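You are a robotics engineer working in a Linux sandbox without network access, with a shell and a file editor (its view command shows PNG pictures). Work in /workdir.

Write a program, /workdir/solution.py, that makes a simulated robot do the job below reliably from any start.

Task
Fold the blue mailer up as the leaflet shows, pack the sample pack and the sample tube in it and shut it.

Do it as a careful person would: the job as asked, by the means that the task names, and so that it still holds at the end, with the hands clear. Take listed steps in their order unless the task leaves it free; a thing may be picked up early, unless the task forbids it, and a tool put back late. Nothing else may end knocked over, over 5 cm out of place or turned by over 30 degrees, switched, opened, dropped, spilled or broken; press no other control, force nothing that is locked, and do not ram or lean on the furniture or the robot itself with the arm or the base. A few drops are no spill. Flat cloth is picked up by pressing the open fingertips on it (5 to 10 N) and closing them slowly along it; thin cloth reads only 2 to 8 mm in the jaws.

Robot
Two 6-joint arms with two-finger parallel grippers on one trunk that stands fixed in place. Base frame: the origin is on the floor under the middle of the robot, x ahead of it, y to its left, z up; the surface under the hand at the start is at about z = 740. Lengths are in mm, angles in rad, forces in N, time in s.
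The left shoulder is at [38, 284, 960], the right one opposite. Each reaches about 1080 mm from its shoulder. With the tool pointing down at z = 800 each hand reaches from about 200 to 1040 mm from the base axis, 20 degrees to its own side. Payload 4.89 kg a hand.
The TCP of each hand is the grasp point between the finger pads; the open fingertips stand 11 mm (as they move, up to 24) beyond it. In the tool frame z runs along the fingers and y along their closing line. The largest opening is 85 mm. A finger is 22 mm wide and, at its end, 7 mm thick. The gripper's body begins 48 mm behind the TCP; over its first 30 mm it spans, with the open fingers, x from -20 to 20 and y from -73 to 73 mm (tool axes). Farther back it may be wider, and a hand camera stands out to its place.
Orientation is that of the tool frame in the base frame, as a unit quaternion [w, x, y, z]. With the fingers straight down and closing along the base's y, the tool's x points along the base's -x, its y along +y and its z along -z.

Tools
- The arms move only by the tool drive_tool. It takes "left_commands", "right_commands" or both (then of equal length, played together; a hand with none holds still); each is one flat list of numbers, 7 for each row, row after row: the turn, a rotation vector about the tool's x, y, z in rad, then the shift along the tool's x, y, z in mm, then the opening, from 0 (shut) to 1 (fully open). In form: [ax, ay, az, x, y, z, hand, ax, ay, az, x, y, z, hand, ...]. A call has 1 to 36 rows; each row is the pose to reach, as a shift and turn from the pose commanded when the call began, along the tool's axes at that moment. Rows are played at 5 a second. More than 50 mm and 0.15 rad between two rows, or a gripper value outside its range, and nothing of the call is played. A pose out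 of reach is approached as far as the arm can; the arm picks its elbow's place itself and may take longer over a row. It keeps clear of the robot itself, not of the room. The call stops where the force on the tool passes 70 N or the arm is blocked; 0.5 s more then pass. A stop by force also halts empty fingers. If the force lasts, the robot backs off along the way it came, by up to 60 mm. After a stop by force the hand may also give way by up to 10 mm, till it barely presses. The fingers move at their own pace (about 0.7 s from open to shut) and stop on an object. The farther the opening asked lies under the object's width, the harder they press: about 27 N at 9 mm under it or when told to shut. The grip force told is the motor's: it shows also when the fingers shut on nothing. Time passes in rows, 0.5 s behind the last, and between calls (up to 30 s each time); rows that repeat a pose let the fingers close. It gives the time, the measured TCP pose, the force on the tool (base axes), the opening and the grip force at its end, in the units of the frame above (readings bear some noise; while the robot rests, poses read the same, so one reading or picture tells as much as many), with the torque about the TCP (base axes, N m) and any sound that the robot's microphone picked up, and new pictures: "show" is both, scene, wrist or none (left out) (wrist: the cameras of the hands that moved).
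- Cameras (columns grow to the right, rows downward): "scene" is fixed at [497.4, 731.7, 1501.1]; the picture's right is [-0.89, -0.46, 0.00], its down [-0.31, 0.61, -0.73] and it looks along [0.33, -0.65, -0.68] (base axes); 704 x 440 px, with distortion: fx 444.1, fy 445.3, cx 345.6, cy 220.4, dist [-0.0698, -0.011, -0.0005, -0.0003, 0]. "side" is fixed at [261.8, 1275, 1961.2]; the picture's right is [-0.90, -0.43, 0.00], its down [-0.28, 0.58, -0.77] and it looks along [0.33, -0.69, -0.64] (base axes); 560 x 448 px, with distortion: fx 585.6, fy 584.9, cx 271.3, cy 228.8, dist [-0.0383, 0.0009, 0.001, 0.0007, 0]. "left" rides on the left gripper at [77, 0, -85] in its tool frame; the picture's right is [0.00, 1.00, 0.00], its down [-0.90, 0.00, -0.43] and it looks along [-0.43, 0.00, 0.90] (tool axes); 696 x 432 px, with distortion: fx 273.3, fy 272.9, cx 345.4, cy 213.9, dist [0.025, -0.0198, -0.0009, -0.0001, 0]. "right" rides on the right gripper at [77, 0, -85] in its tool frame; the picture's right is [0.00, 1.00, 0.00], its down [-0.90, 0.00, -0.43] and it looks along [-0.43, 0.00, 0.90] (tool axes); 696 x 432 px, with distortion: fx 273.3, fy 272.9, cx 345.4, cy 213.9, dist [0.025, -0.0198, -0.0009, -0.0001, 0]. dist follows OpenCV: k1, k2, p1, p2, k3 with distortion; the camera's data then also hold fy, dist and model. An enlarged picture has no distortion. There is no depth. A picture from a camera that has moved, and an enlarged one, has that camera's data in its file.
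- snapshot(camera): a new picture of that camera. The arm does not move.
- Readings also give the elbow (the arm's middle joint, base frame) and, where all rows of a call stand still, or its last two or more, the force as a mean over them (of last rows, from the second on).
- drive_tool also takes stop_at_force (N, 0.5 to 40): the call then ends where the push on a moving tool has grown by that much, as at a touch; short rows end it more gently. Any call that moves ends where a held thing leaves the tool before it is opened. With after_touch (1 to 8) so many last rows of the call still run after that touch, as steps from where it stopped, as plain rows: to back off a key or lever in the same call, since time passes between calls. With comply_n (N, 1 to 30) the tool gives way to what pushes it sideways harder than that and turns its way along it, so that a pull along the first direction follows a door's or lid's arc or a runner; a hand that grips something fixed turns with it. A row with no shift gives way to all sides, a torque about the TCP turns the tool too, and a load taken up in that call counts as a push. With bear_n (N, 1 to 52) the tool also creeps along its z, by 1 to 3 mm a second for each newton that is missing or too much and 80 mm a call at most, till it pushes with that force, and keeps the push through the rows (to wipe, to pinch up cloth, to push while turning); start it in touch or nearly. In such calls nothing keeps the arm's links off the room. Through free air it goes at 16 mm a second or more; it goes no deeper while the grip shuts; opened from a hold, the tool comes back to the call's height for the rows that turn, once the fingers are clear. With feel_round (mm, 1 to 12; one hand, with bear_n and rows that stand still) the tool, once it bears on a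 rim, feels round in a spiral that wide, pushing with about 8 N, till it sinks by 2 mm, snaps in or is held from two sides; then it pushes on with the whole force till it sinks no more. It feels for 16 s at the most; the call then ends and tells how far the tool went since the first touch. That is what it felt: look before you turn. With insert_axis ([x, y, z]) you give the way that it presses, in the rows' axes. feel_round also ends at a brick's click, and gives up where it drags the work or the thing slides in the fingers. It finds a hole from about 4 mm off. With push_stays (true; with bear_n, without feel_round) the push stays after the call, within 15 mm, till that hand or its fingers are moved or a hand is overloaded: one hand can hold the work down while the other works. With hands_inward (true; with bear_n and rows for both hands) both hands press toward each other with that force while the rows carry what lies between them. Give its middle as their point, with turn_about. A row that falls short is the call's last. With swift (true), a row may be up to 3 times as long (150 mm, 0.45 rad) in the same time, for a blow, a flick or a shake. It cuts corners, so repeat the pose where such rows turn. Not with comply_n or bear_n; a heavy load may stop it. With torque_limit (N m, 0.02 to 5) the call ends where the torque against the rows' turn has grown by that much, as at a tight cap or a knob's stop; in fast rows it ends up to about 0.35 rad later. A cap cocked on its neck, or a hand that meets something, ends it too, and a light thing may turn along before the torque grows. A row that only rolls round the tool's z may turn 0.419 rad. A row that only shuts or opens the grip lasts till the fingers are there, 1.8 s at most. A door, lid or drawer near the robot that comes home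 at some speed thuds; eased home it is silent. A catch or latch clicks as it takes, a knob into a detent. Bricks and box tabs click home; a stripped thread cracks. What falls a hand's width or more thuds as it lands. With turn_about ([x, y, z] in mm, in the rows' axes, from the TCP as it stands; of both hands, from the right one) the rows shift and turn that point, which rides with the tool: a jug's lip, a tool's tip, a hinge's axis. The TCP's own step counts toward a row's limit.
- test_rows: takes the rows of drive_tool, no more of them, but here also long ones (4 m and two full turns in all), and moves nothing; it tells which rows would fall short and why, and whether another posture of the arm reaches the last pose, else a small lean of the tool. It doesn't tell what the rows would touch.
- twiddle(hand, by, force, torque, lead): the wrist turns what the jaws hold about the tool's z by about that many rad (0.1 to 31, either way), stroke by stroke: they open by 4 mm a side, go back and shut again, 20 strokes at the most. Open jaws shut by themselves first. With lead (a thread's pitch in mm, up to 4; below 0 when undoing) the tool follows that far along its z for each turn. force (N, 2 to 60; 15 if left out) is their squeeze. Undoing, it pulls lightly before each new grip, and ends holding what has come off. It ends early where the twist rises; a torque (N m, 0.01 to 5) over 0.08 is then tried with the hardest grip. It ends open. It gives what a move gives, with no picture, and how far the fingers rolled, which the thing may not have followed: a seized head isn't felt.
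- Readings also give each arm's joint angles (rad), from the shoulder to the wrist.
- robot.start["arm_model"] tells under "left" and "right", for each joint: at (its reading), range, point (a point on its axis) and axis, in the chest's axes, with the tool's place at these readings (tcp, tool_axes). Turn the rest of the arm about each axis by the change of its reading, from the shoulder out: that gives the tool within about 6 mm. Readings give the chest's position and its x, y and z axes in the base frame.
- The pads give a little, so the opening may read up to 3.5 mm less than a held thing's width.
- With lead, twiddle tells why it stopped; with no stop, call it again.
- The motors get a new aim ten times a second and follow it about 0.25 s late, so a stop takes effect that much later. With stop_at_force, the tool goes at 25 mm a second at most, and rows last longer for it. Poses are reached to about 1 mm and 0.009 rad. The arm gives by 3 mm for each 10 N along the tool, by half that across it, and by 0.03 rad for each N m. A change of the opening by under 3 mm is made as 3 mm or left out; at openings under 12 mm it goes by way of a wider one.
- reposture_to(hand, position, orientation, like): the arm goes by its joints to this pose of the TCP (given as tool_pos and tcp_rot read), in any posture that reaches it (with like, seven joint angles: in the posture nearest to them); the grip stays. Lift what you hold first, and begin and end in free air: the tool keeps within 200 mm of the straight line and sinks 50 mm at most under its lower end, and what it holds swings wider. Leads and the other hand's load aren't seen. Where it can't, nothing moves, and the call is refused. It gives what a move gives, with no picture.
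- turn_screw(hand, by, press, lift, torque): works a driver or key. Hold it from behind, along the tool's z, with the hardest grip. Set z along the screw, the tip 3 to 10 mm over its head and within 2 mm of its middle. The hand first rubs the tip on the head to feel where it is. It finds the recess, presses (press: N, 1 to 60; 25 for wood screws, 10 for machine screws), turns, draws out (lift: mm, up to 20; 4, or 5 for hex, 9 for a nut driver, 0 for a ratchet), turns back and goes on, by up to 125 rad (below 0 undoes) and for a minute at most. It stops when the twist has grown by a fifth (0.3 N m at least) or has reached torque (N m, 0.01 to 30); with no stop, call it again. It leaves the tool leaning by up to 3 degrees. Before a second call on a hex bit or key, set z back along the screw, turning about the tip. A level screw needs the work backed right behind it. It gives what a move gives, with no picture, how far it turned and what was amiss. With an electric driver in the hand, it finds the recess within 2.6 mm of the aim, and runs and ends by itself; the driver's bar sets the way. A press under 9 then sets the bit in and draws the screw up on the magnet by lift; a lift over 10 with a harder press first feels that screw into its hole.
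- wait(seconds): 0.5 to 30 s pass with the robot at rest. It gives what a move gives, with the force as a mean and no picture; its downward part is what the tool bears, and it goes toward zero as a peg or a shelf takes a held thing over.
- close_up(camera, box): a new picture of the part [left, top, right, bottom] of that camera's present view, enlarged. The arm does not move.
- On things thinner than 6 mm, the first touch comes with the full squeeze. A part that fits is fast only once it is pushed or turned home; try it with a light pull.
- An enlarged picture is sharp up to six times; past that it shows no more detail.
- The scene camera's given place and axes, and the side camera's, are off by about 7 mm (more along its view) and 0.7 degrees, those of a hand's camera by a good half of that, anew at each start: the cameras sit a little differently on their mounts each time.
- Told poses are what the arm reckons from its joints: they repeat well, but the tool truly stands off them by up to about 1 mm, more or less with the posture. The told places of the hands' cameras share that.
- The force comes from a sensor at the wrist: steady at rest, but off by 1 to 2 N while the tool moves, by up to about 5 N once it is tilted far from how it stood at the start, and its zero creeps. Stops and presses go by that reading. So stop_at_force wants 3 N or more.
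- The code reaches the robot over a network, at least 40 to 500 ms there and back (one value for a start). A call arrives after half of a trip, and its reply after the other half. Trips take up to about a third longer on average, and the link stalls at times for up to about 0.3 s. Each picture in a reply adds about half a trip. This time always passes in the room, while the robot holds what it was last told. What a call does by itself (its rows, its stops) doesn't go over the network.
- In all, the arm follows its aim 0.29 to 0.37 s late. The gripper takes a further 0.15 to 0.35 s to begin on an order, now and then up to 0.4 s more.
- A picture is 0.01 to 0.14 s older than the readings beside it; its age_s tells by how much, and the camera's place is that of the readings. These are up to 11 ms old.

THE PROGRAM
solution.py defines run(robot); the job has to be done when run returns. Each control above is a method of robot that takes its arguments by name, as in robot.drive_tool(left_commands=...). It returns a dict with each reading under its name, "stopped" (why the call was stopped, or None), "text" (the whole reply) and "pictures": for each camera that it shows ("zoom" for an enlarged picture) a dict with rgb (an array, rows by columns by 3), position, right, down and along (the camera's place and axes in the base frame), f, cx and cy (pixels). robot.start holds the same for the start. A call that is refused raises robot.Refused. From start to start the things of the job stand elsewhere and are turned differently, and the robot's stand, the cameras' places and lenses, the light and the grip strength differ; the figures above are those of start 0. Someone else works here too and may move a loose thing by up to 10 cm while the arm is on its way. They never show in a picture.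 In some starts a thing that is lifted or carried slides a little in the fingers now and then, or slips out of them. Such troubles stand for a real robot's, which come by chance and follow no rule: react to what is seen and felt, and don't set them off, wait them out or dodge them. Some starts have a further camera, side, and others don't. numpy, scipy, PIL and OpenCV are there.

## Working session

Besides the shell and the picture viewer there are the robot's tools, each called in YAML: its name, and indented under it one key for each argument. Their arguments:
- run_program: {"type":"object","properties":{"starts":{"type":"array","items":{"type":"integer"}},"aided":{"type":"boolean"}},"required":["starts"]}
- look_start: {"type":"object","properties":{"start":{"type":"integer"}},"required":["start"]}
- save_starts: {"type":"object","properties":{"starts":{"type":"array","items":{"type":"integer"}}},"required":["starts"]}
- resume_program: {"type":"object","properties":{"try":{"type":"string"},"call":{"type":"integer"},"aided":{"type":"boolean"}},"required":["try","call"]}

Start 0 reads:
time_s: 0.0
left_tool_pos: [519.1, 211.4, 1009.6]
left_tcp_rot: [0.001, 0.0, 1.0, 0.0]
left_wrist_force: [0.0, 0.0, 0.0]
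left_moment: [0.0, 0.0, 0.0]
left_opening: 85.3
left_grasp_force: 0.1
left_joint angles: [0.157, 0.04, 0.0, 1.878, 1.92, 1.573, 0.159]
left_elbow: [76.0, 410.0, 1384.8]
right_tool_pos: [672.9, -283.3, 1070.3]
right_tcp_rot: [0.0, 0.0, 1.0, 0.0]
right_wrist_force: [0.0, 0.0, 0.0]
right_moment: [0.0, 0.0, 0.0]
right_opening: 85.3
right_grasp_force: 0.1
right_joint angles: [0.005, 0.3, 0.0, 1.408, 1.707, 1.571, 0.005]
right_elbow: [185.0, -411.9, 1365.9]
chest position: [-0.1, 0.0, 960.0]
chest axes: [[1.0, -0.0004, 0.0], [0.0004, 1.0, 0.0], [0.0, 0.0, 1.0]]
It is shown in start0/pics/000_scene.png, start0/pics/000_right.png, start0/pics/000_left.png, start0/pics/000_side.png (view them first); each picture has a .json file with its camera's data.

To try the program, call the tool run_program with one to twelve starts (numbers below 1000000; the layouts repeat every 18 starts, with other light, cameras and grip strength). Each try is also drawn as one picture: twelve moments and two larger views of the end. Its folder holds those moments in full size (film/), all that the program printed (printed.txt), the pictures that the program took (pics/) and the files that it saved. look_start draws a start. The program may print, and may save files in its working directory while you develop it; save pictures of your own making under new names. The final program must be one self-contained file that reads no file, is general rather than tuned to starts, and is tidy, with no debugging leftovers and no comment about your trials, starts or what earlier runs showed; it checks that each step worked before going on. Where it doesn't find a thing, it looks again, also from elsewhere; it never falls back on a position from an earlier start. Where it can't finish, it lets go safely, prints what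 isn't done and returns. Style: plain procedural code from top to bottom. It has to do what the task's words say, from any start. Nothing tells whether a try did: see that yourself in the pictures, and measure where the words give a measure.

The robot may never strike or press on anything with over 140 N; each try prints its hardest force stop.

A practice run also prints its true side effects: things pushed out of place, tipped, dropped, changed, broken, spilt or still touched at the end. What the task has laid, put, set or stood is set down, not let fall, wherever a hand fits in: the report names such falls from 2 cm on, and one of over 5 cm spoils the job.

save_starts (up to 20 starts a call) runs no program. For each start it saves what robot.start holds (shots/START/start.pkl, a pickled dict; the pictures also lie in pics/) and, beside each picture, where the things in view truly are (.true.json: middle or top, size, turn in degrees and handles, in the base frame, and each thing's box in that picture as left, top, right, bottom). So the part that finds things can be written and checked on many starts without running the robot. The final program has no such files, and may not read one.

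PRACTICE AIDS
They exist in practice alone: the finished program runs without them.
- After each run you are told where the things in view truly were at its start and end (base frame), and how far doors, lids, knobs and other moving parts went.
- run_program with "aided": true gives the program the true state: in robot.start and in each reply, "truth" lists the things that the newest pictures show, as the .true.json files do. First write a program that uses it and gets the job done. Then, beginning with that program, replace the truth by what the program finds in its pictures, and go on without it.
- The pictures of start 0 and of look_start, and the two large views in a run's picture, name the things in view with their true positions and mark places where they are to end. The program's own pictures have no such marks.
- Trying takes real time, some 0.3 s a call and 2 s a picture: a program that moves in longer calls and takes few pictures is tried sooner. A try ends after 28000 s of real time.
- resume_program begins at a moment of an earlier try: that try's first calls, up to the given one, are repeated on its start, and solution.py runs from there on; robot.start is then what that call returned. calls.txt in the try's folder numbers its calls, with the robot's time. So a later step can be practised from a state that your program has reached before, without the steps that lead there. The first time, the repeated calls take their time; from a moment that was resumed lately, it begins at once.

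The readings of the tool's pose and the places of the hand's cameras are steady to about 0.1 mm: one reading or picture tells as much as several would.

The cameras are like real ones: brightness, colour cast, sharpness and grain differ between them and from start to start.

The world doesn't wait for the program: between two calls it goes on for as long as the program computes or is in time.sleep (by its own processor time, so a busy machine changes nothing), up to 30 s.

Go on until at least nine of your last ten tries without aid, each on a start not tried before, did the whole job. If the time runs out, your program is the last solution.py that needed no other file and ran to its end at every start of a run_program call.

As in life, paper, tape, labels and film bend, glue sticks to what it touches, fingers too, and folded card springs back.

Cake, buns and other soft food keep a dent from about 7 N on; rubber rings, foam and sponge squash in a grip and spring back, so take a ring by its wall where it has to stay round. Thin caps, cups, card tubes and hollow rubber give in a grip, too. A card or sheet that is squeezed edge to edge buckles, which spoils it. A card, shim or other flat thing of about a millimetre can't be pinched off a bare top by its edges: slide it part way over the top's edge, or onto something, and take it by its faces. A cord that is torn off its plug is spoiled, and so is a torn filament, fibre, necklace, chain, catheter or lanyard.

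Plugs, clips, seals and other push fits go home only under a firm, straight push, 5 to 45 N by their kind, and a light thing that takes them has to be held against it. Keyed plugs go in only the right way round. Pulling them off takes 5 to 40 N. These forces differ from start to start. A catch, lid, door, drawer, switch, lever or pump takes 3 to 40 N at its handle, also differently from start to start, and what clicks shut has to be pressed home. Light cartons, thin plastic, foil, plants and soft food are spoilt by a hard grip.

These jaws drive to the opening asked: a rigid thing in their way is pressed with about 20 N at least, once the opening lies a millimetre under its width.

```bash
cd /workdir; ls -laR . | head -50; cat start0/pics/*.json; nproc; free -g; python3 -c "import cv2, scipy, numpy; print(cv2.__version__, scipy.__version__, numpy.__version__)"
```

```text
.:
total 16
drwxr-xr-x  4 agent agent 4096 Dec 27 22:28 .
drwxr-xr-x 22 root  root  4096 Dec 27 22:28 ..
drwxr-xr-x  2 agent agent 4096 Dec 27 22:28 pics
drwxr-xr-x  3 agent agent 4096 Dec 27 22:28 start0

./pics:
total 8
drwxr-xr-x 2 agent agent 4096 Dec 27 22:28 .
drwxr-xr-x 4 agent agent 4096 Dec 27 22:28 ..

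./start0:
total 12
drwxr-xr-x 3 agent agent 4096 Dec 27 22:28 .
drwxr-xr-x 4 agent agent 4096 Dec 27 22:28 ..
drwxr-xr-x 2 agent agent 4096 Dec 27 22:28 pics

./start0/pics:
total 1624
drwxr-xr-x 2 agent agent   4096 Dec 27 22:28 .
drwxr-xr-x 3 agent agent   4096 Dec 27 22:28 ..
-rw-r--r-- 1 agent agent    270 Jan  1  1970 000_left.json
-rw-r--r-- 1 agent agent 420977 Jan  1  1970 000_left.png
-rw-r--r-- 1 agent agent    275 Jan  1  1970 000_right.json
-rw-r--r-- 1 agent agent 362736 Jan  1  1970 000_right.png
-rw-r--r-- 1 agent agent    276 Jan  1  1970 000_scene.json
-rw-r--r-- 1 agent agent 465828 Jan  1  1970 000_scene.png
-rw-r--r-- 1 agent agent    275 Jan  1  1970 000_side.json
-rw-r--r-- 1 agent agent 383254 Jan  1  1970 000_side.png
{"position": [442.0, 211.3, 1094.0], "right": [0.0003, 1.0, -0.0006], "down": [0.9022, 0.0, 0.4314], "along": [0.4314, -0.0007, -0.9022], "f": 273.3, "cx": 345.4, "cy": 213.9, "fy": 272.9, "dist": [0.025, -0.0198, -0.0009, -0.0001, 0], "model": "radial", "age_s": 0.047}{"position": [596.4, -283.1, 1154.0], "right": [0.0013, 1.0, -0.0015], "down": [0.9036, -0.0006, 0.4284], "along": [0.4284, -0.0019, -0.9036], "f": 273.3, "cx": 345.4, "cy": 213.9, "fy": 272.9, "dist": [0.025, -0.0198, -0.0009, -0.0001, 0], "model": "radial", "age_s": 0.054}{"position": [497.4, 731.7, 1501.1], "right": [-0.8889, -0.4581, 0.0], "down": [-0.3126, 0.6065, -0.731], "along": [0.3349, -0.6498, -0.6823], "f": 444.1, "cx": 345.6, "cy": 220.4, "fy": 445.3, "dist": [-0.0698, -0.011, -0.0005, -0.0003, 0], "model": "radial", "age_s": 0.032}{"position": [261.8, 1275.0, 1961.2], "right": [-0.9011, -0.4336, 0.0], "down": [-0.2776, 0.5769, -0.7682], "along": [0.3331, -0.6922, -0.6402], "f": 585.6, "cx": 271.3, "cy": 228.8, "fy": 584.9, "dist": [-0.0383, 0.0009, 0.001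, 0.0007, 0], "model": "radial", "age_s": 0.044}2
               total        used        free      shared  buff/cache   available
Mem:               3           0           3           0           0           3
Swap:              0           0           0
4.12.0 1.16.1 2.3.5
```

View /workdir/start0/pics/000_scene.png

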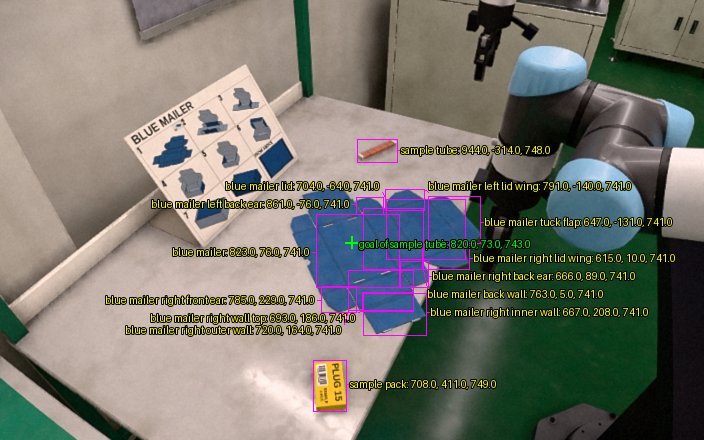

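View /workdir/start0/pics/000_right.png

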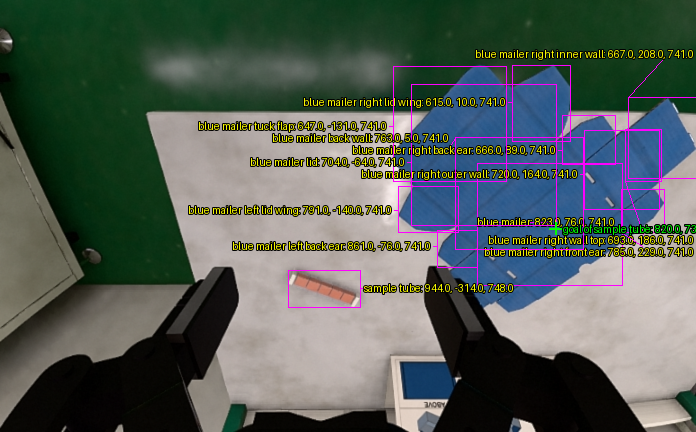

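View /workdir/start0/pics/000_left.png

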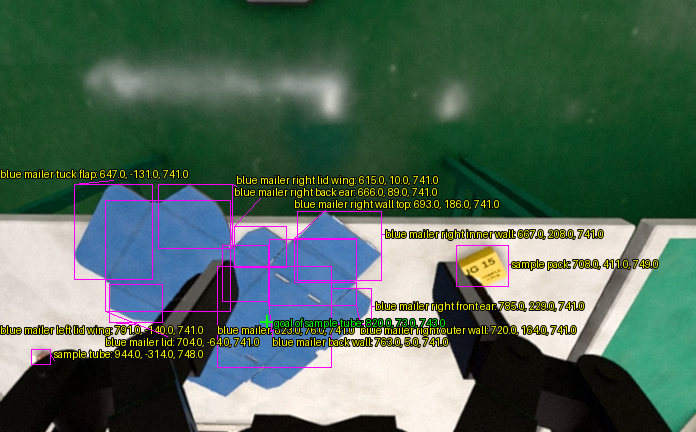

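View /workdir/start0/pics/000_side.png

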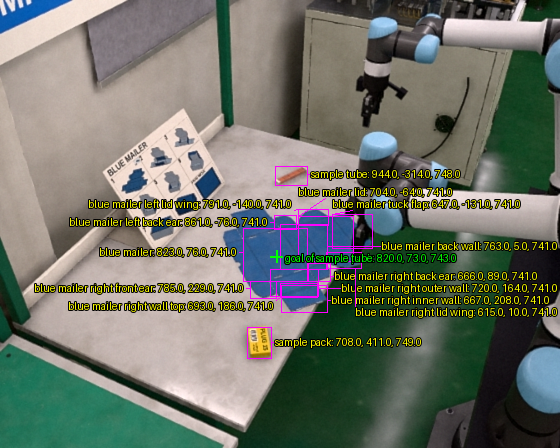

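save_starts:
  starts: [0,1,2,3,4,5,6,7,8,9,10,11,12,13,14,15,16,17]

```text
shots/0: start.pkl, pics/000_scene.true.json, pics/000_right.true.json, pics/000_left.true.json, pics/000_side.true.json
shots/1: start.pkl, pics/000_scene.true.json, pics/000_right.true.json, pics/000_left.true.json, pics/000_side.true.json
shots/2: start.pkl, pics/000_scene.true.json, pics/000_right.true.json, pics/000_left.true.json, pics/000_side.true.json
shots/3: start.pkl, pics/000_scene.true.json, pics/000_right.true.json, pics/000_left.true.json, pics/000_side.true.json
shots/4: start.pkl, pics/000_scene.true.json, pics/000_right.true.json, pics/000_left.true.json, pics/000_side.true.json
shots/5: start.pkl, pics/000_scene.true.json, pics/000_right.true.json, pics/000_left.true.json, pics/000_side.true.json
shots/6: start.pkl, pics/000_scene.true.json, pics/000_right.true.json, pics/000_left.true.json, pics/000_side.true.json
shots/7: start.pkl, pics/000_scene.true.json, pics/000_right.true.json, pics/000_left.true.json, pics/000_side.true.json
shots/8: start.pkl, pics/000_scene.true.json, pics/000_right.true.json, pics/000_left.true.json, pics/000_side.true.json
shots/9: start.pkl, pics/000_scene.true.json, pics/000_right.true.json, pics/000_left.true.json, pics/000_side.true.json
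shots/10: start.pkl, pics/000_scene.true.json, pics/000_right.true.json, pics/000_left.true.json, pics/000_side.true.json
shots/11: start.pkl, pics/000_scene.true.json, pics/000_right.true.json, pics/000_left.true.json, pics/000_side.true.json
shots/12: start.pkl, pics/000_scene.true.json, pics/000_right.true.json, pics/000_left.true.json, pics/000_side.true.json
shots/13: start.pkl, pics/000_scene.true.json, pics/000_right.true.json, pics/000_left.true.json, pics/000_side.true.json
shots/14: start.pkl, pics/000_scene.true.json, pics/000_right.true.json, pics/000_left.true.json, pics/000_side.true.json
shots/15: start.pkl, pics/000_scene.true.json, pics/000_right.true.json, pics/000_left.true.json, pics/000_side.true.json
shots/16: start.pkl, pics/000_scene.true.json, pics/000_right.true.json, pics/000_left.true.json, pics/000_side.true.json
shots/17: start.pkl, pics/000_scene.true.json, pics/000_right.true.json, pics/000_left.true.json, pics/000_side.true.json
```

```bash
cd /workdir; ls -R shots/0; cat shots/0/pics/000_scene.true.json; python3 -c "
import pickle
d=pickle.load(open('shots/0/start.pkl','rb'))
for k,v in d.items():
    if k=='pictures':
        for c,p in v.items(): print(c,{kk:(vv if kk!='rgb' else vv.shape) for kk,vv in p.items()})
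    else: print(k,v)
"
```

```text
shots/0:
pics
start.pkl

shots/0/pics:
000_left.json
000_left.png
000_left.true.json
000_right.json
000_right.png
000_right.true.json
000_scene.json
000_scene.png
000_scene.true.json
000_side.json
000_side.png
000_side.true.json
{"time_s": 0.0, "things": [{"name": "blue mailer", "centre": [823.0, 76.0, 741.0], "size": [206.0, 123.0, 3.0], "yaw": 140.0, "tilt": 0, "foot_top_z": [740.0, 743.0], "box": [316, 214, 399, 287]}, {"name": "sample pack", "centre": [708.0, 411.0, 749.0], "size": [85.0, 52.0, 19.0], "yaw": 123.0, "tilt": 0, "foot_top_z": [740.0, 759.0], "box": [313, 360, 346, 411]}, {"name": "blue mailer inside", "top": [820.0, 73.0, 743.0], "size": [162.0, 96.0], "yaw": 140.0}, {"name": "sample tube", "centre": [944.0, -314.0, 748.0], "size": [136.0, 26.0, 17.0], "yaw": 65.0, "tilt": 0, "foot_top_z": [740.0, 757.0], "box": [357, 139, 397, 162]}, {"name": "blue mailer right inner wall", "centre": [667.0, 208.0, 741.0], "handles": [[649.0, 223.0, 741.0]], "moves": "turns", "axis": [0.65, 0.76, 0.0], "pivot": [691.0, 188.0, 741.0], "now": 0.0, "shut_open": [90.0, 0.0], "box": [363, 293, 426, 335]}, {"name": "blue mailer right wall top", "centre": [693.0, 186.0, 741.0], "moves": "turns", "axis": [0.65, 0.76, 0.0], "pivot": [696.0, 184.0, 741.0], "now": 0.0, "shut_open": [90.0, 0.0], "box": [362, 292, 413, 311]}, {"name": "blue mailer right back ear", "centre": [666.0, 89.0, 741.0], "handles": [[652.0, 106.0, 741.0]], "moves": "turns", "axis": [0.65, 0.76, 0.0], "pivot": [686.0, 69.0, 741.0], "now": 0.0, "shut_open": [90.0, 0.0], "box": [400, 261, 428, 287]}, {"name": "blue mailer right outer wall", "centre": [720.0, 164.0, 741.0], "moves": "turns", "axis": [0.65, 0.76, 0.0], "pivot": [744.0, 143.0, 741.0], "now": 0.0, "shut_open": [90.0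, 0.0], "box": [348, 270, 413, 310]}, {"name": "blue mailer right lid wing", "centre": [615.0, 10.0, 741.0], "handles": [[589.0, 14.0, 741.0]], "moves": "turns", "axis": [0.65, 0.76, 0.0], "pivot": [634.0, -4.0, 741.0], "now": 0.0, "shut_open": [90.0, 0.0], "box": [422, 245, 469, 269]}, {"name": "blue mailer tuck flap", "centre": [647.0, -131.0, 741.0], "handles": [[634.0, -147.0, 741.0]], "moves": "turns", "axis": [-0.76, 0.65, 0.0], "pivot": [665.0, -110.0, 741.0], "now": -0.0, "shut_open": [90.0, 0.0], "box": [428, 196, 480, 243]}, {"name": "blue mailer right front ear", "centre": [785.0, 229.0, 741.0], "handles": [[766.0, 240.0, 741.0]], "moves": "turns", "axis": [0.65, 0.76, 0.0], "pivot": [807.0, 212.0, 741.0], "now": -0.0, "shut_open": [90.0, 0.0], "box": [321, 286, 356, 312]}, {"name": "blue mailer left lid wing", "centre": [791.0, -140.0, 741.0], "handles": [[800.0, -164.0, 741.0]], "moves": "turns", "axis": [-0.65, -0.76, 0.0], "pivot": [775.0, -123.0, 741.0], "now": 0.0, "shut_open": [90.0, 0.0], "box": [385, 189, 424, 210]}, {"name": "blue mailer lid", "centre": [704.0, -64.0, 741.0], "moves": "turns", "axis": [-0.76, 0.65, 0.0], "pivot": [742.0, -19.0, 741.0], "now": -0.0, "shut_open": [90.0, 0.0], "box": [386, 199, 465, 259]}, {"name": "blue mailer back wall", "centre": [763.0, 5.0, 741.0], "moves": "turns", "axis": [-0.76, 0.65, 0.0], "pivot": [783.0, 29.0, 741.0], "now": -0.0, "shut_open": [90.0, 0.0], "box": [363, 208, 423, 269]}, {"name": "blue mailer left back ear", "centre": [861.0, -76.0, 741.0], "handles": [[880.0, -87.0, 741.0]], "moves": "turns", "axis": [-0.65, -0.76, 0.0], "pivot": [838.0, -60.0, 741.0], "now": 0.0, "shut_open": [90.0, 0.0], "box": [356, 197, 383, 214]}]}stopped None
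text time_s: 0.0
left_tool_pos: [519.1, 211.4, 1009.6]
left_tcp_rot: [0.001, 0.0, 1.0, 0.0]
left_wrist_force: [0.0, 0.0, 0.0]
left_moment: [0.0, 0.0, 0.0]
left_opening: 85.3
left_grasp_force: 0.1
left_joint angles: [0.157, 0.04, 0.0, 1.878, 1.92, 1.573, 0.159]
left_elbow: [76.0, 410.0, 1384.8]
right_tool_pos: [672.9, -283.3, 1070.3]
right_tcp_rot: [0.0, 0.0, 1.0, 0.0]
right_wrist_force: [0.0, 0.0, 0.0]
right_moment: [0.0, 0.0, 0.0]
right_opening: 85.3
right_grasp_force: 0.1
right_joint angles: [0.005, 0.3, 0.0, 1.408, 1.707, 1.571, 0.005]
right_elbow: [185.0, -411.9, 1365.9]
chest position: [-0.1, 0.0, 960.0]
chest axes: [[1.0, -0.0004, 0.0], [0.0004, 1.0, 0.0], [0.0, 0.0, 1.0]]
time_s 0.0
left_tool_pos [519.1, 211.4, 1009.6]
left_tcp_rot [0.001, 0.0, 1.0, 0.0]
left_wrist_force [0.0, 0.0, 0.0]
left_moment [0.0, 0.0, 0.0]
left_opening 85.3
left_grasp_force 0.1
left_joint angles [0.157, 0.04, 0.0, 1.878, 1.92, 1.573, 0.159]
left_elbow [76.0, 410.0, 1384.8]
right_tool_pos [672.9, -283.3, 1070.3]
right_tcp_rot [0.0, 0.0, 1.0, 0.0]
right_wrist_force [0.0, 0.0, 0.0]
right_moment [0.0, 0.0, 0.0]
right_opening 85.3
right_grasp_force 0.1
right_joint angles [0.005, 0.3, 0.0, 1.408, 1.707, 1.571, 0.005]
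right_elbow [185.0, -411.9, 1365.9]
chest position [-0.1, 0.0, 960.0]
chest axes [[1.0, -0.0004, 0.0], [0.0004, 1.0, 0.0], [0.0, 0.0, 1.0]]
scene {'position': array([ 497.4,  731.7, 1501.1]), 'right': array([-0.8889, -0.4581,  0.    ]), 'down': array([-0.3126,  0.6065, -0.731 ]), 'along': array([ 0.3349, -0.6498, -0.6823]), 'f': 444.1, 'cx': 345.6, 'cy': 220.4, 'fy': 445.3, 'dist': array([-0.0698, -0.011 , -0.0005, -0.0003,  0.    ]), 'model': 'radial', 'age_s': 0.032, 'rgb': (440, 704, 3)}
right {'position': array([ 596.4, -283.1, 1154. ]), 'right': array([ 0.0013,  1.    , -0.0015]), 'down': array([ 9.036e-01, -6.000e-04,  4.284e-01]), 'along': array([ 0.4284, -0.0019, -0.9036]), 'f': 273.3, 'cx': 345.4, 'cy': 213.9, 'fy': 272.9, 'dist': array([ 0.025 , -0.0198, -0.0009, -0.0001,  0.    ]), 'model': 'radial', 'age_s': 0.054, 'rgb': (432, 696, 3)}
left {'position': array([ 442. ,  211.3, 1094. ]), 'right': array([ 3.e-04,  1.e+00, -6.e-04]), 'down': array([0.9022, 0.    , 0.4314]), 'along': array([ 4.314e-01, -7.000e-04, -9.022e-01]), 'f': 273.3, 'cx': 345.4, 'cy': 213.9, 'fy': 272.9, 'dist': array([ 0.025 , -0.0198, -0.0009, -0.0001,  0.    ]), 'model': 'radial', 'age_s': 0.047, 'rgb': (432, 696, 3)}
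side {'position': array([ 261.8, 1275. , 1961.2]), 'right': array([-0.9011, -0.4336,  0.    ]), 'down': array([-0.2776,  0.5769, -0.7682]), 'along': array([ 0.3331, -0.6922, -0.6402]), 'f': 585.6, 'cx': 271.3, 'cy': 228.8, 'fy': 584.9, 'dist': array([-0.0383,  0.0009,  0.001 ,  0.0007,  0.    ]), 'model': 'radial', 'age_s': 0.044, 'rgb': (448, 560, 3)}
arm_model {'left': {'at': [0.15778, 0.03962, 0.0, 1.87867, 1.92056, 1.57184, 0.15865], 'range': [[-2.96706, 2.96706], [-1.65806, 1.95477], [0.0, 0.0], [0.03491, 2.86234], [-1.15192, 4.76475], [-2.96706, 2.96706], [-3.05433, 3.05433]], 'point': [[60.0, 420.0, 0.0], [38.3, 283.7, 0.0], [38.3, 283.7, 0.0], [75.5, 410.4, 424.7], [439.5, 352.6, 291.2], [419.6, 227.1, 291.2], [518.6, 211.5, 191.4]], 'axis': [[0.0, 0.0, -1.0], [0.1571, 0.9876, 0.0], [0.0, 0.0, 0.0], [0.1571, 0.9876, 0.0], [-0.1571, -0.9876, 0.0], [0.9876, -0.1571, 0.0022], [-0.0024, -0.0006, 1.0]], 'slides': [False, False, False, False, False, False, False], 'tcp': [518.9, 211.6, 49.4], 'tool_axes': [[-1.0, -0.0009, -0.0024], [-0.0009, 1.0, 0.0006], [0.0024, 0.0006, -1.0]]}, 'right': {'at': [0.00489, 0.30002, 0.0, 1.40813, 1.70711, 1.57115, 0.00506], 'range': [[-2.96706, 2.96706], [-1.65806, 1.95477], [0.0, 0.0], [0.03491, 2.86234], [-1.15192, 4.76475], [-2.96706, 2.96706], [-3.05433, 3.05433]], 'point': [[60.0, -420.0, 0.0], [59.3, -282.0, 0.0], [59.3, -282.0, 0.0], [185.6, -412.4, 406.0], [573.9, -410.5, 352.4], [573.2, -283.5, 352.4], [673.2, -283.1, 252.3]], 'axis': [[0.0, 0.0, 1.0], [-0.0048, 1.0, 0.0], [0.0, 0.0, 0.0], [-0.0048, 1.0, 0.0], [0.0048, -1.0, 0.0], [-1.0, -0.0048, 0.0008], [-0.0008, -0.0004, -1.0]], 'slides': [False, False, False, False, False, False, False], 'tcp': [673.0, -283.1, 110.3], 'tool_axes': [[-1.0, 0.0003, 0.0008], [0.0003, 1.0, -0.0004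], [-0.0008, -0.0004, -1.0]]}}
```

```bash
cd /workdir; cat > tmp1.py <<'E'
import pickle, json, numpy as np, cv2
ims=[]
for s in range(18):
    d=pickle.load(open(f'shots/{s}/start.pkl','rb'))
    th={}
    for c in ['scene','left','right','side']:
        try:
            for t in json.load(open(f'shots/{s}/pics/000_{c}.true.json'))['things']: th[t['name']]=t
        except Exception as e: pass
    print(s, list(d['pictures']), d['left_tool_pos'], d['right_tool_pos'], d['chest position'], d['pictures']['scene']['position'])
    for n,t in th.items():
        if 'size' in t: print('    ',n,t.get('centre',t.get('top')),t['size'],t['yaw'])
    ims.append(cv2.resize(d['pictures']['scene']['rgb'][:,:,::-1],(704,440)))
for k in range(3):
    cv2.imwrite(f'/tmp/m{k}.png',np.vstack([np.hstack(ims[k*6+2*i:k*6+2*i+2]) for i in range(3)]))
E
python3 tmp1.py
```

```text
0 ['scene', 'right', 'left', 'side'] [519.1, 211.4, 1009.6] [672.9, -283.3, 1070.3] [-0.1, 0.0, 960.0] [ 497.4  731.7 1501.1]
     blue mailer [823.0, 76.0, 741.0] [206.0, 123.0, 3.0] 140.0
     sample pack [708.0, 411.0, 749.0] [85.0, 52.0, 19.0] 123.0
     blue mailer inside [820.0, 73.0, 743.0] [162.0, 96.0] 140.0
     sample tube [944.0, -314.0, 748.0] [136.0, 26.0, 17.0] 65.0
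1 ['scene', 'right', 'left', 'side'] [598.0, 337.4, 1016.9] [630.2, -246.7, 992.6] [-0.0, 0.0, 959.9] [ 577.1  657.4 1585.4]
     blue mailer [729.0, 58.0, 741.0] [206.0, 123.0, 3.0] -114.0
     sample pack [698.0, 376.0, 749.0] [85.0, 52.0, 19.0] 166.0
     blue mailer inside [733.0, 57.0, 743.0] [162.0, 96.0] -114.0
     sample tube [756.0, -350.0, 748.0] [136.0, 26.0, 17.0] -64.0
2 ['scene', 'right', 'left', 'side'] [639.1, 253.2, 1062.5] [584.4, -271.4, 1072.5] [0.1, -0.1, 959.9] [ 652.7 -661.8 1558.5]
     blue mailer [760.0, 2.0, 741.0] [206.0, 123.0, 3.0] -63.0
     sample pack [717.0, 403.0, 749.0] [85.0, 52.0, 19.0] 158.0
     blue mailer inside [764.0, 4.0, 743.0] [162.0, 96.0] -63.0
     sample tube [766.0, -338.0, 748.0] [136.0, 26.0, 17.0] -49.0
3 ['scene', 'right', 'left', 'side'] [703.0, 304.5, 1025.8] [624.1, -218.2, 975.2] [-0.0, -0.1, 960.0] [ 408.3 -373.2 1650.1]
     blue mailer [759.0, 23.0, 741.0] [206.0, 123.0, 3.0] -63.0
     sample pack [705.0, 383.0, 749.0] [85.0, 52.0, 19.0] -156.0
     blue mailer inside [762.0, 25.0, 743.0] [162.0, 96.0] -63.0
     sample tube [782.0, -297.0, 748.0] [136.0, 26.0, 17.0] 141.0
4 ['scene', 'right', 'left', 'side'] [663.9, 309.8, 1034.8] [706.3, -340.3, 1019.1] [-0.0, 0.1, 960.0] [1152.8  691.8 1440.1]
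     blue mailer [820.0, 30.0, 741.0] [206.0, 123.0, 3.0] 32.0
     sample pack [808.0, 428.0, 749.0] [85.0, 52.0, 19.0] -172.0
     blue mailer inside [818.0, 33.0, 743.0] [162.0, 96.0] 32.0
     sample tube [747.0, -313.0, 748.0] [136.0, 26.0, 17.0] -56.0
5 ['scene', 'right', 'left', 'side'] [391.2, 604.4, 1004.7] [384.4, -626.6, 1070.1] [-0.1, 0.1, 960.0] [ 446.1  925.  1548. ]
     blue mailer [718.0, -52.0, 741.0] [206.0, 123.0, 3.0] -96.0
     sample pack [843.0, 305.0, 749.0] [85.0, 52.0, 19.0] -1.0
     blue mailer inside [722.0, -52.0, 743.0] [162.0, 96.0] -96.0
     sample tube [859.0, -289.0, 748.0] [136.0, 26.0, 17.0] 163.0
6 ['scene', 'right', 'left', 'side'] [553.3, 373.7, 1026.6] [539.9, -150.5, 1064.5] [-0.0, -0.0, 960.0] [ 534.3  815.3 1523.9]
     blue mailer [702.0, 147.0, 741.0] [206.0, 123.0, 3.0] -75.0
     sample pack [741.0, 554.0, 749.0] [85.0, 52.0, 19.0] 171.0
     blue mailer inside [706.0, 148.0, 743.0] [162.0, 96.0] -75.0
     sample tube [762.0, -258.0, 748.0] [136.0, 26.0, 17.0] 56.0
7 ['scene', 'right', 'left', 'side'] [528.5, 188.2, 1075.2] [409.1, -626.8, 991.9] [-0.1, 0.0, 959.9] [ 393.7 -880.6 1557.7]
     blue mailer [750.0, -47.0, 741.0] [206.0, 123.0, 3.0] -61.0
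     sample pack [866.0, 358.0, 749.0] [85.0, 52.0, 19.0] -140.0
     blue mailer inside [753.0, -45.0, 743.0] [162.0, 96.0] -61.0
     sample tube [890.0, -383.0, 748.0] [136.0, 26.0, 17.0] 91.0
8 ['scene', 'right', 'left', 'side'] [529.5, 183.1, 1040.3] [713.9, -303.2, 989.5] [0.0, 0.1, 959.8] [ 558.3  619.8 1423.4]
     blue mailer [746.0, -67.0, 741.0] [206.0, 123.0, 3.0] -55.0
     sample pack [794.0, 280.0, 749.0] [85.0, 52.0, 19.0] 130.0
     blue mailer inside [749.0, -64.0, 743.0] [162.0, 96.0] -55.0
     sample tube [814.0, -353.0, 748.0] [136.0, 26.0, 17.0] -37.0
9 ['scene', 'right', 'left', 'side'] [545.1, 306.9, 1065.5] [616.6, -246.7, 1053.0] [0.1, -0.0, 959.9] [ 509.9 1019.  1614.7]
     blue mailer [726.0, 102.0, 741.0] [206.0, 123.0, 3.0] -64.0
     sample pack [744.0, 337.0, 749.0] [85.0, 52.0, 19.0] 90.0
     blue mailer inside [730.0, 104.0, 743.0] [162.0, 96.0] -64.0
     sample tube [740.0, -263.0, 748.0] [136.0, 26.0, 17.0] 1.0
10 ['scene', 'right', 'left', 'side'] [617.3, 224.6, 975.5] [541.1, -260.4, 1041.0] [-0.1, -0.0, 959.9] [ 378.2 -965.4 1527.2]
     blue mailer [721.0, 0.0, 741.0] [206.0, 123.0, 3.0] -73.0
     sample pack [896.0, 341.0, 749.0] [85.0, 52.0, 19.0] -80.0
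     blue mailer inside [725.0, 1.0, 743.0] [162.0, 96.0] -73.0
     sample tube [814.0, -311.0, 748.0] [136.0, 26.0, 17.0] 15.0
11 ['scene', 'right', 'left', 'side'] [530.3, 180.9, 1058.0] [514.3, -224.0, 1060.8] [0.0, 0.2, 959.9] [ 561.6 -845.  1777.3]
     blue mailer [717.0, -78.0, 741.0] [206.0, 123.0, 3.0] -83.0
     sample pack [826.0, 311.0, 749.0] [85.0, 52.0, 19.0] 167.0
     blue mailer inside [721.0, -78.0, 743.0] [162.0, 96.0] -83.0
     sample tube [782.0, -349.0, 748.0] [136.0, 26.0, 17.0] -178.0
12 ['scene', 'right', 'left', 'side'] [682.6, 350.9, 1071.2] [395.6, -618.3, 1073.0] [-0.1, -0.0, 959.9] [ 322.  -722.  1691.4]
     blue mailer [758.0, -5.0, 741.0] [206.0, 123.0, 3.0] -115.0
     sample pack [780.0, 306.0, 749.0] [85.0, 52.0, 19.0] 178.0
     blue mailer inside [762.0, -7.0, 743.0] [162.0, 96.0] -115.0
     sample tube [969.0, -342.0, 748.0] [136.0, 26.0, 17.0] 23.0
13 ['scene', 'right', 'left', 'side'] [595.7, 298.6, 1069.2] [546.3, -123.7, 1075.7] [-0.1, 0.1, 960.1] [ 511.3  838.2 1362.8]
     blue mailer [762.0, 68.0, 741.0] [206.0, 123.0, 3.0] -54.0
     sample pack [739.0, 453.0, 749.0] [85.0, 52.0, 19.0] 16.0
     blue mailer inside [766.0, 70.0, 743.0] [162.0, 96.0] -54.0
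     sample tube [777.0, -278.0, 748.0] [136.0, 26.0, 17.0] -114.0
14 ['scene', 'right', 'left', 'side'] [716.4, 329.0, 1003.3] [627.3, -210.7, 1076.3] [-0.0, -0.3, 959.9] [ 671.4 -746.8 1371.4]
     blue mailer [769.0, 3.0, 741.0] [206.0, 123.0, 3.0] -131.0
     sample pack [897.0, 361.0, 749.0] [85.0, 52.0, 19.0] 41.0
     blue mailer inside [772.0, 1.0, 743.0] [162.0, 96.0] -131.0
     sample tube [747.0, -311.0, 748.0] [136.0, 26.0, 17.0] 110.0
15 ['scene', 'right', 'left', 'side'] [636.0, 425.0, 1056.8] [550.0, -107.6, 1012.9] [0.1, 0.0, 960.0] [ 673.7  935.7 1401.2]
     blue mailer [710.0, 154.0, 741.0] [206.0, 123.0, 3.0] -101.0
     sample pack [914.0, 525.0, 749.0] [85.0, 52.0, 19.0] 30.0
     blue mailer inside [714.0, 154.0, 743.0] [162.0, 96.0] -101.0
     sample tube [782.0, -155.0, 748.0] [136.0, 26.0, 17.0] 119.0
16 ['scene', 'right', 'left', 'side'] [673.0, 373.7, 996.6] [611.4, -181.0, 1013.4] [-0.1, -0.0, 960.1] [ 319.2 1027.7 1504.8]
     blue mailer [704.0, 94.0, 741.0] [206.0, 123.0, 3.0] -87.0
     sample pack [906.0, 374.0, 749.0] [85.0, 52.0, 19.0] 177.0
     blue mailer inside [708.0, 94.0, 743.0] [162.0, 96.0] -87.0
     sample tube [719.0, -324.0, 748.0] [136.0, 26.0, 17.0] -150.0
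17 ['scene', 'right', 'left', 'side'] [618.2, 284.2, 1041.6] [703.3, -323.7, 1039.1] [-0.2, -0.0, 960.0] [ 586.   700.9 1346.6]
     blue mailer [713.0, -33.0, 741.0] [206.0, 123.0, 3.0] -95.0
     sample pack [739.0, 266.0, 749.0] [85.0, 52.0, 19.0] -25.0
     blue mailer inside [717.0, -33.0, 743.0] [162.0, 96.0] -95.0
     sample tube [945.0, -298.0, 748.0] [136.0, 26.0, 17.0] -164.0
```

View /tmp/m0.png

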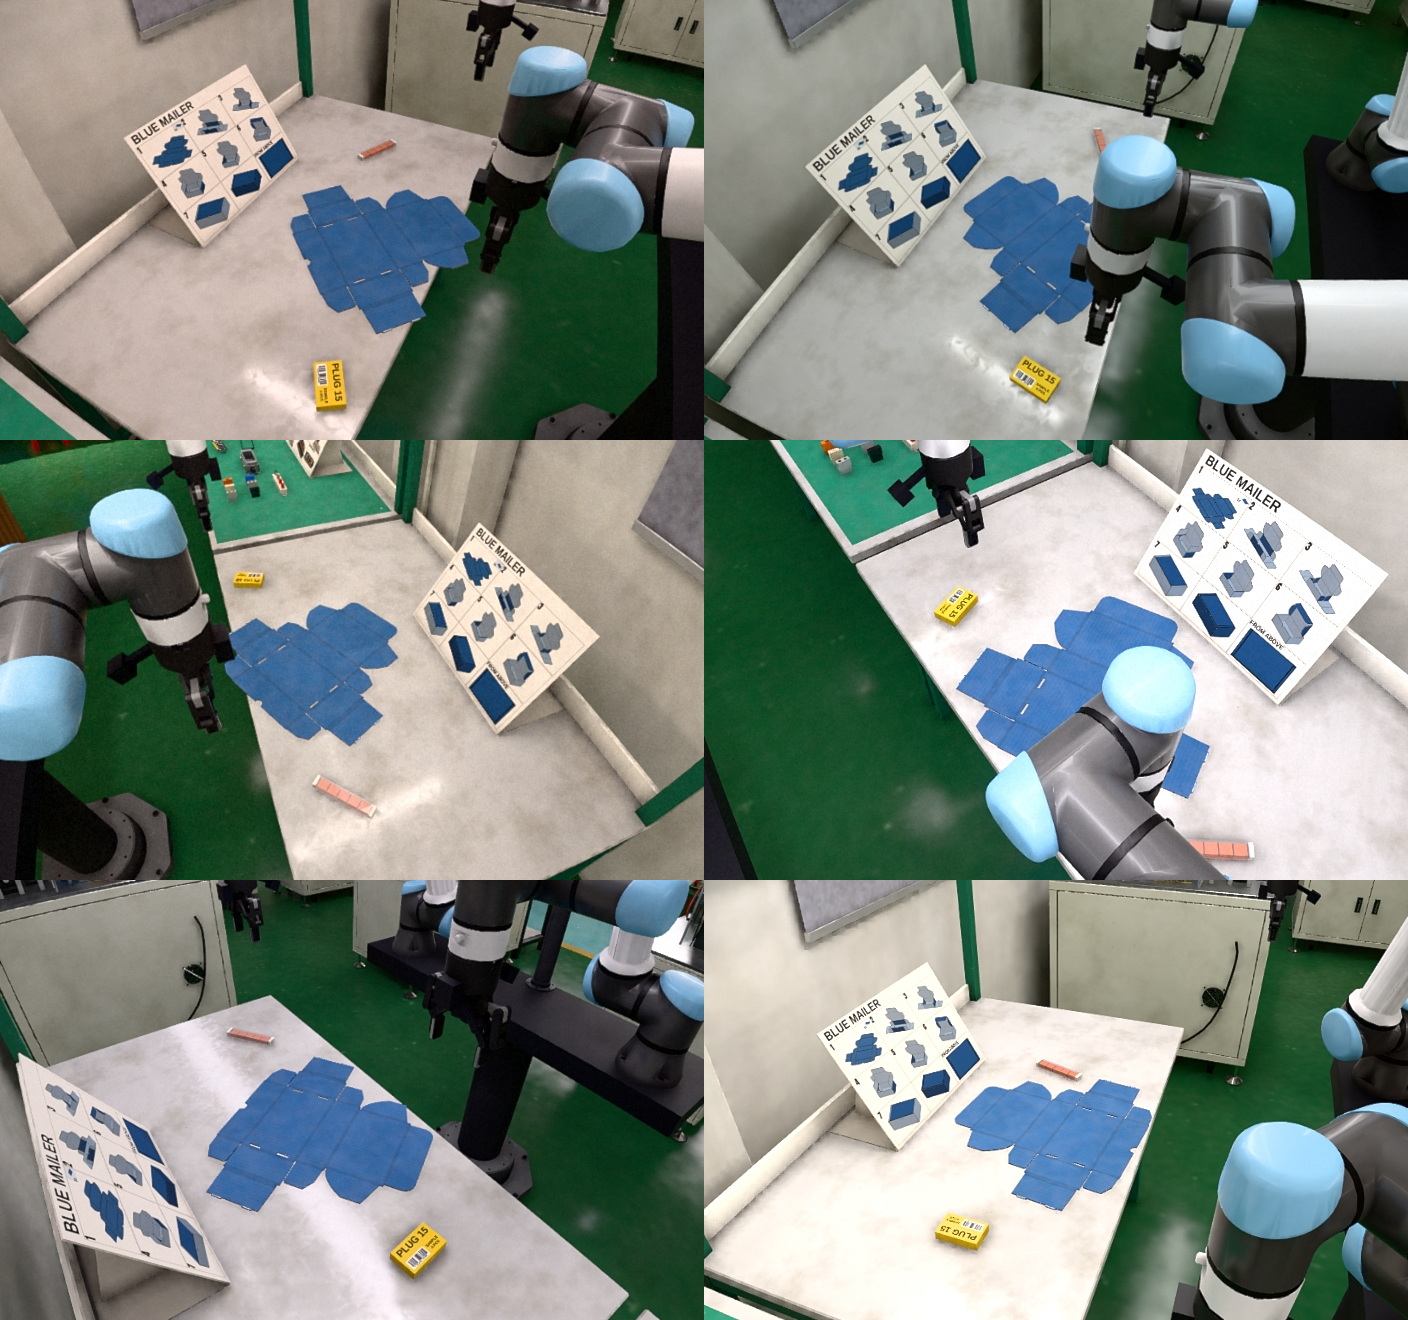

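View /tmp/m1.png

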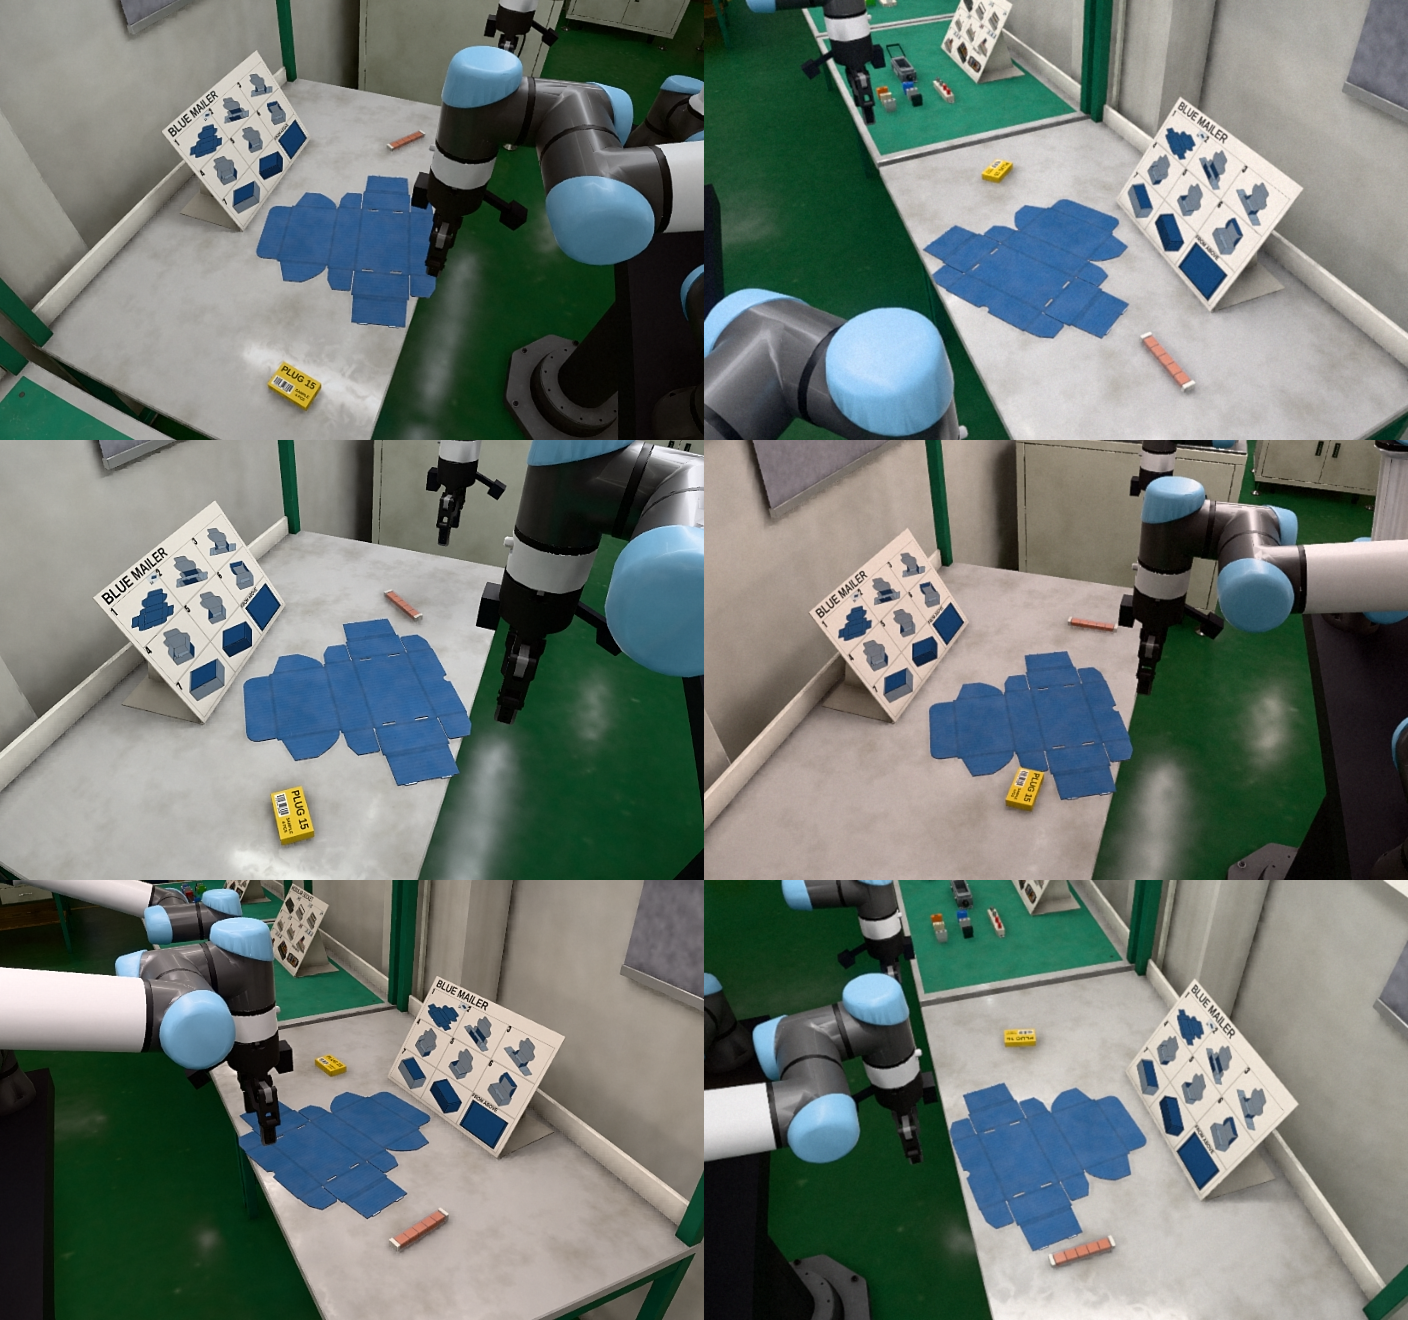

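View /tmp/m2.png

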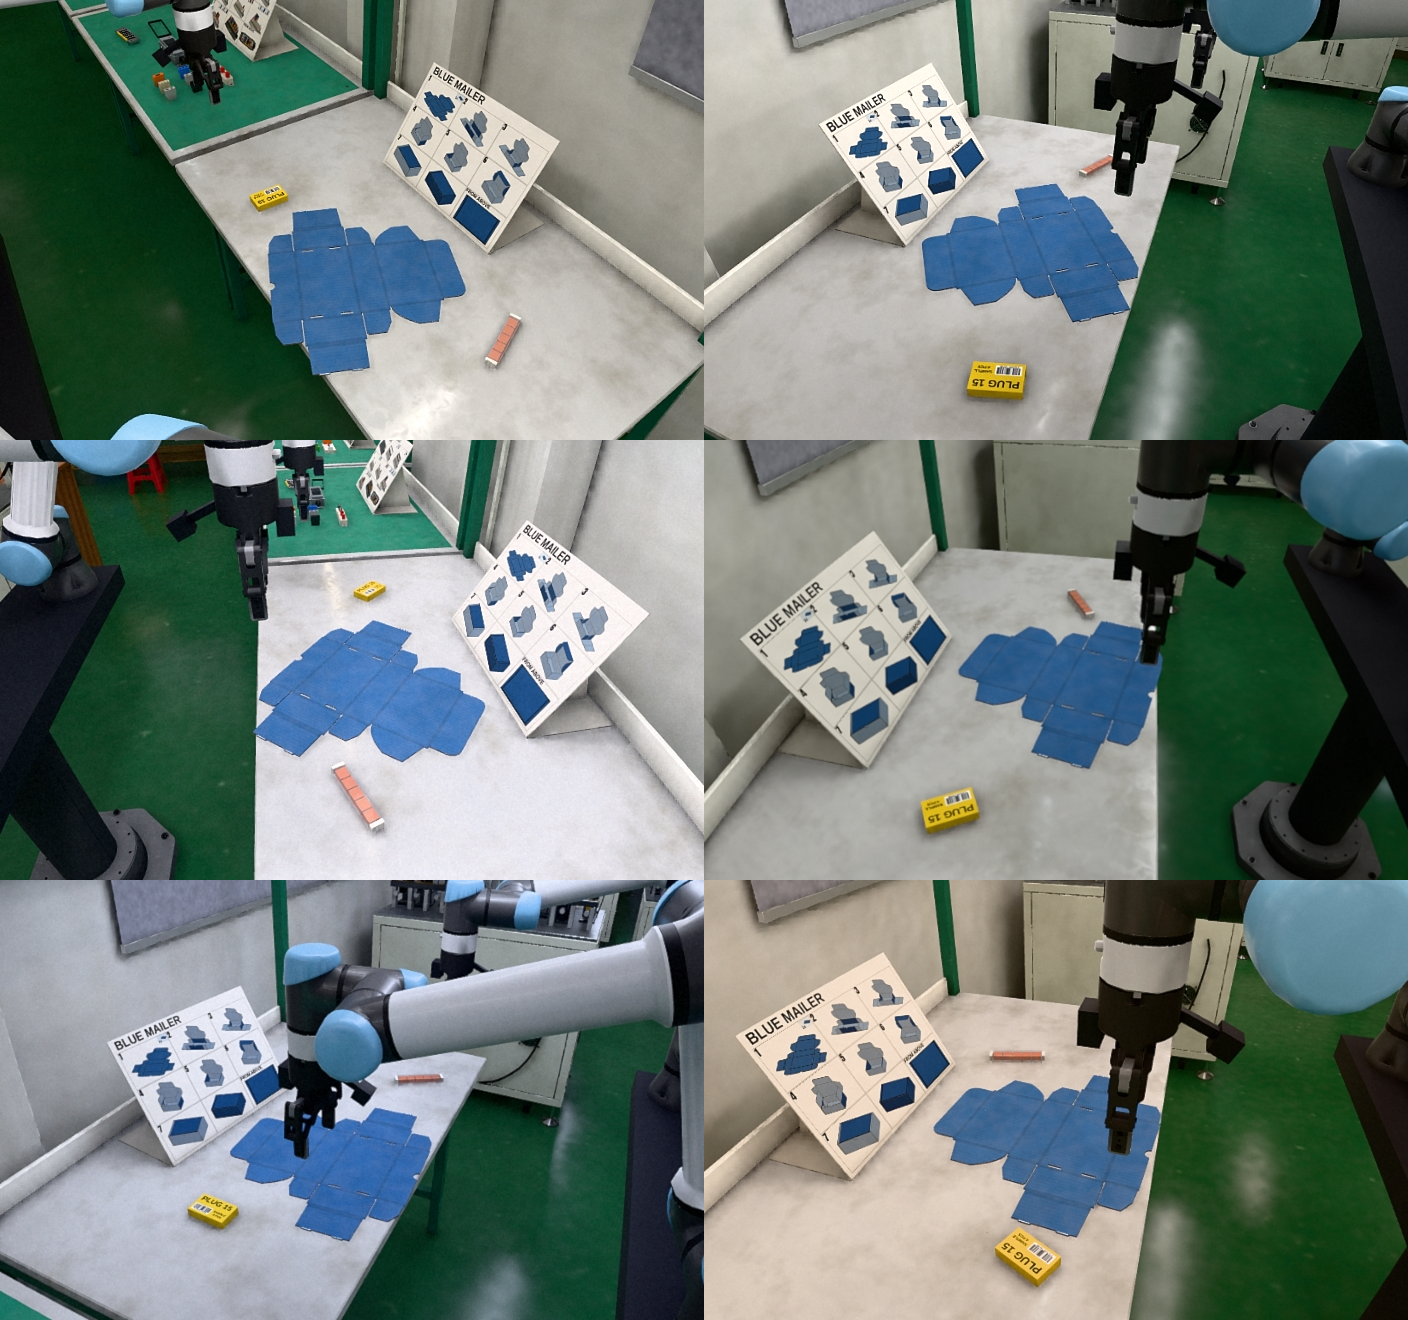

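```bash
cd /workdir; cat > solution.py <<'E'
import numpy as np, json
def run(robot):
    print(json.dumps(robot.start.get('truth'), indent=None, default=str))
    r = robot.close_up(camera='scene', box=[30,60,260,310])
    r = robot.close_up(camera='scene', box=[30,110,150,230])
    r = robot.close_up(camera='scene', box=[110,70,230,190])
    r = robot.close_up(camera='scene', box=[80,170,200,290])
    r = robot.close_up(camera='scene', box=[140,130,260,250])
    print(r['text'])
    print({k:(v if k!='rgb' else v.shape) for k,v in r['pictures']['zoom'].items()})
E
```

```text
(no output)
```

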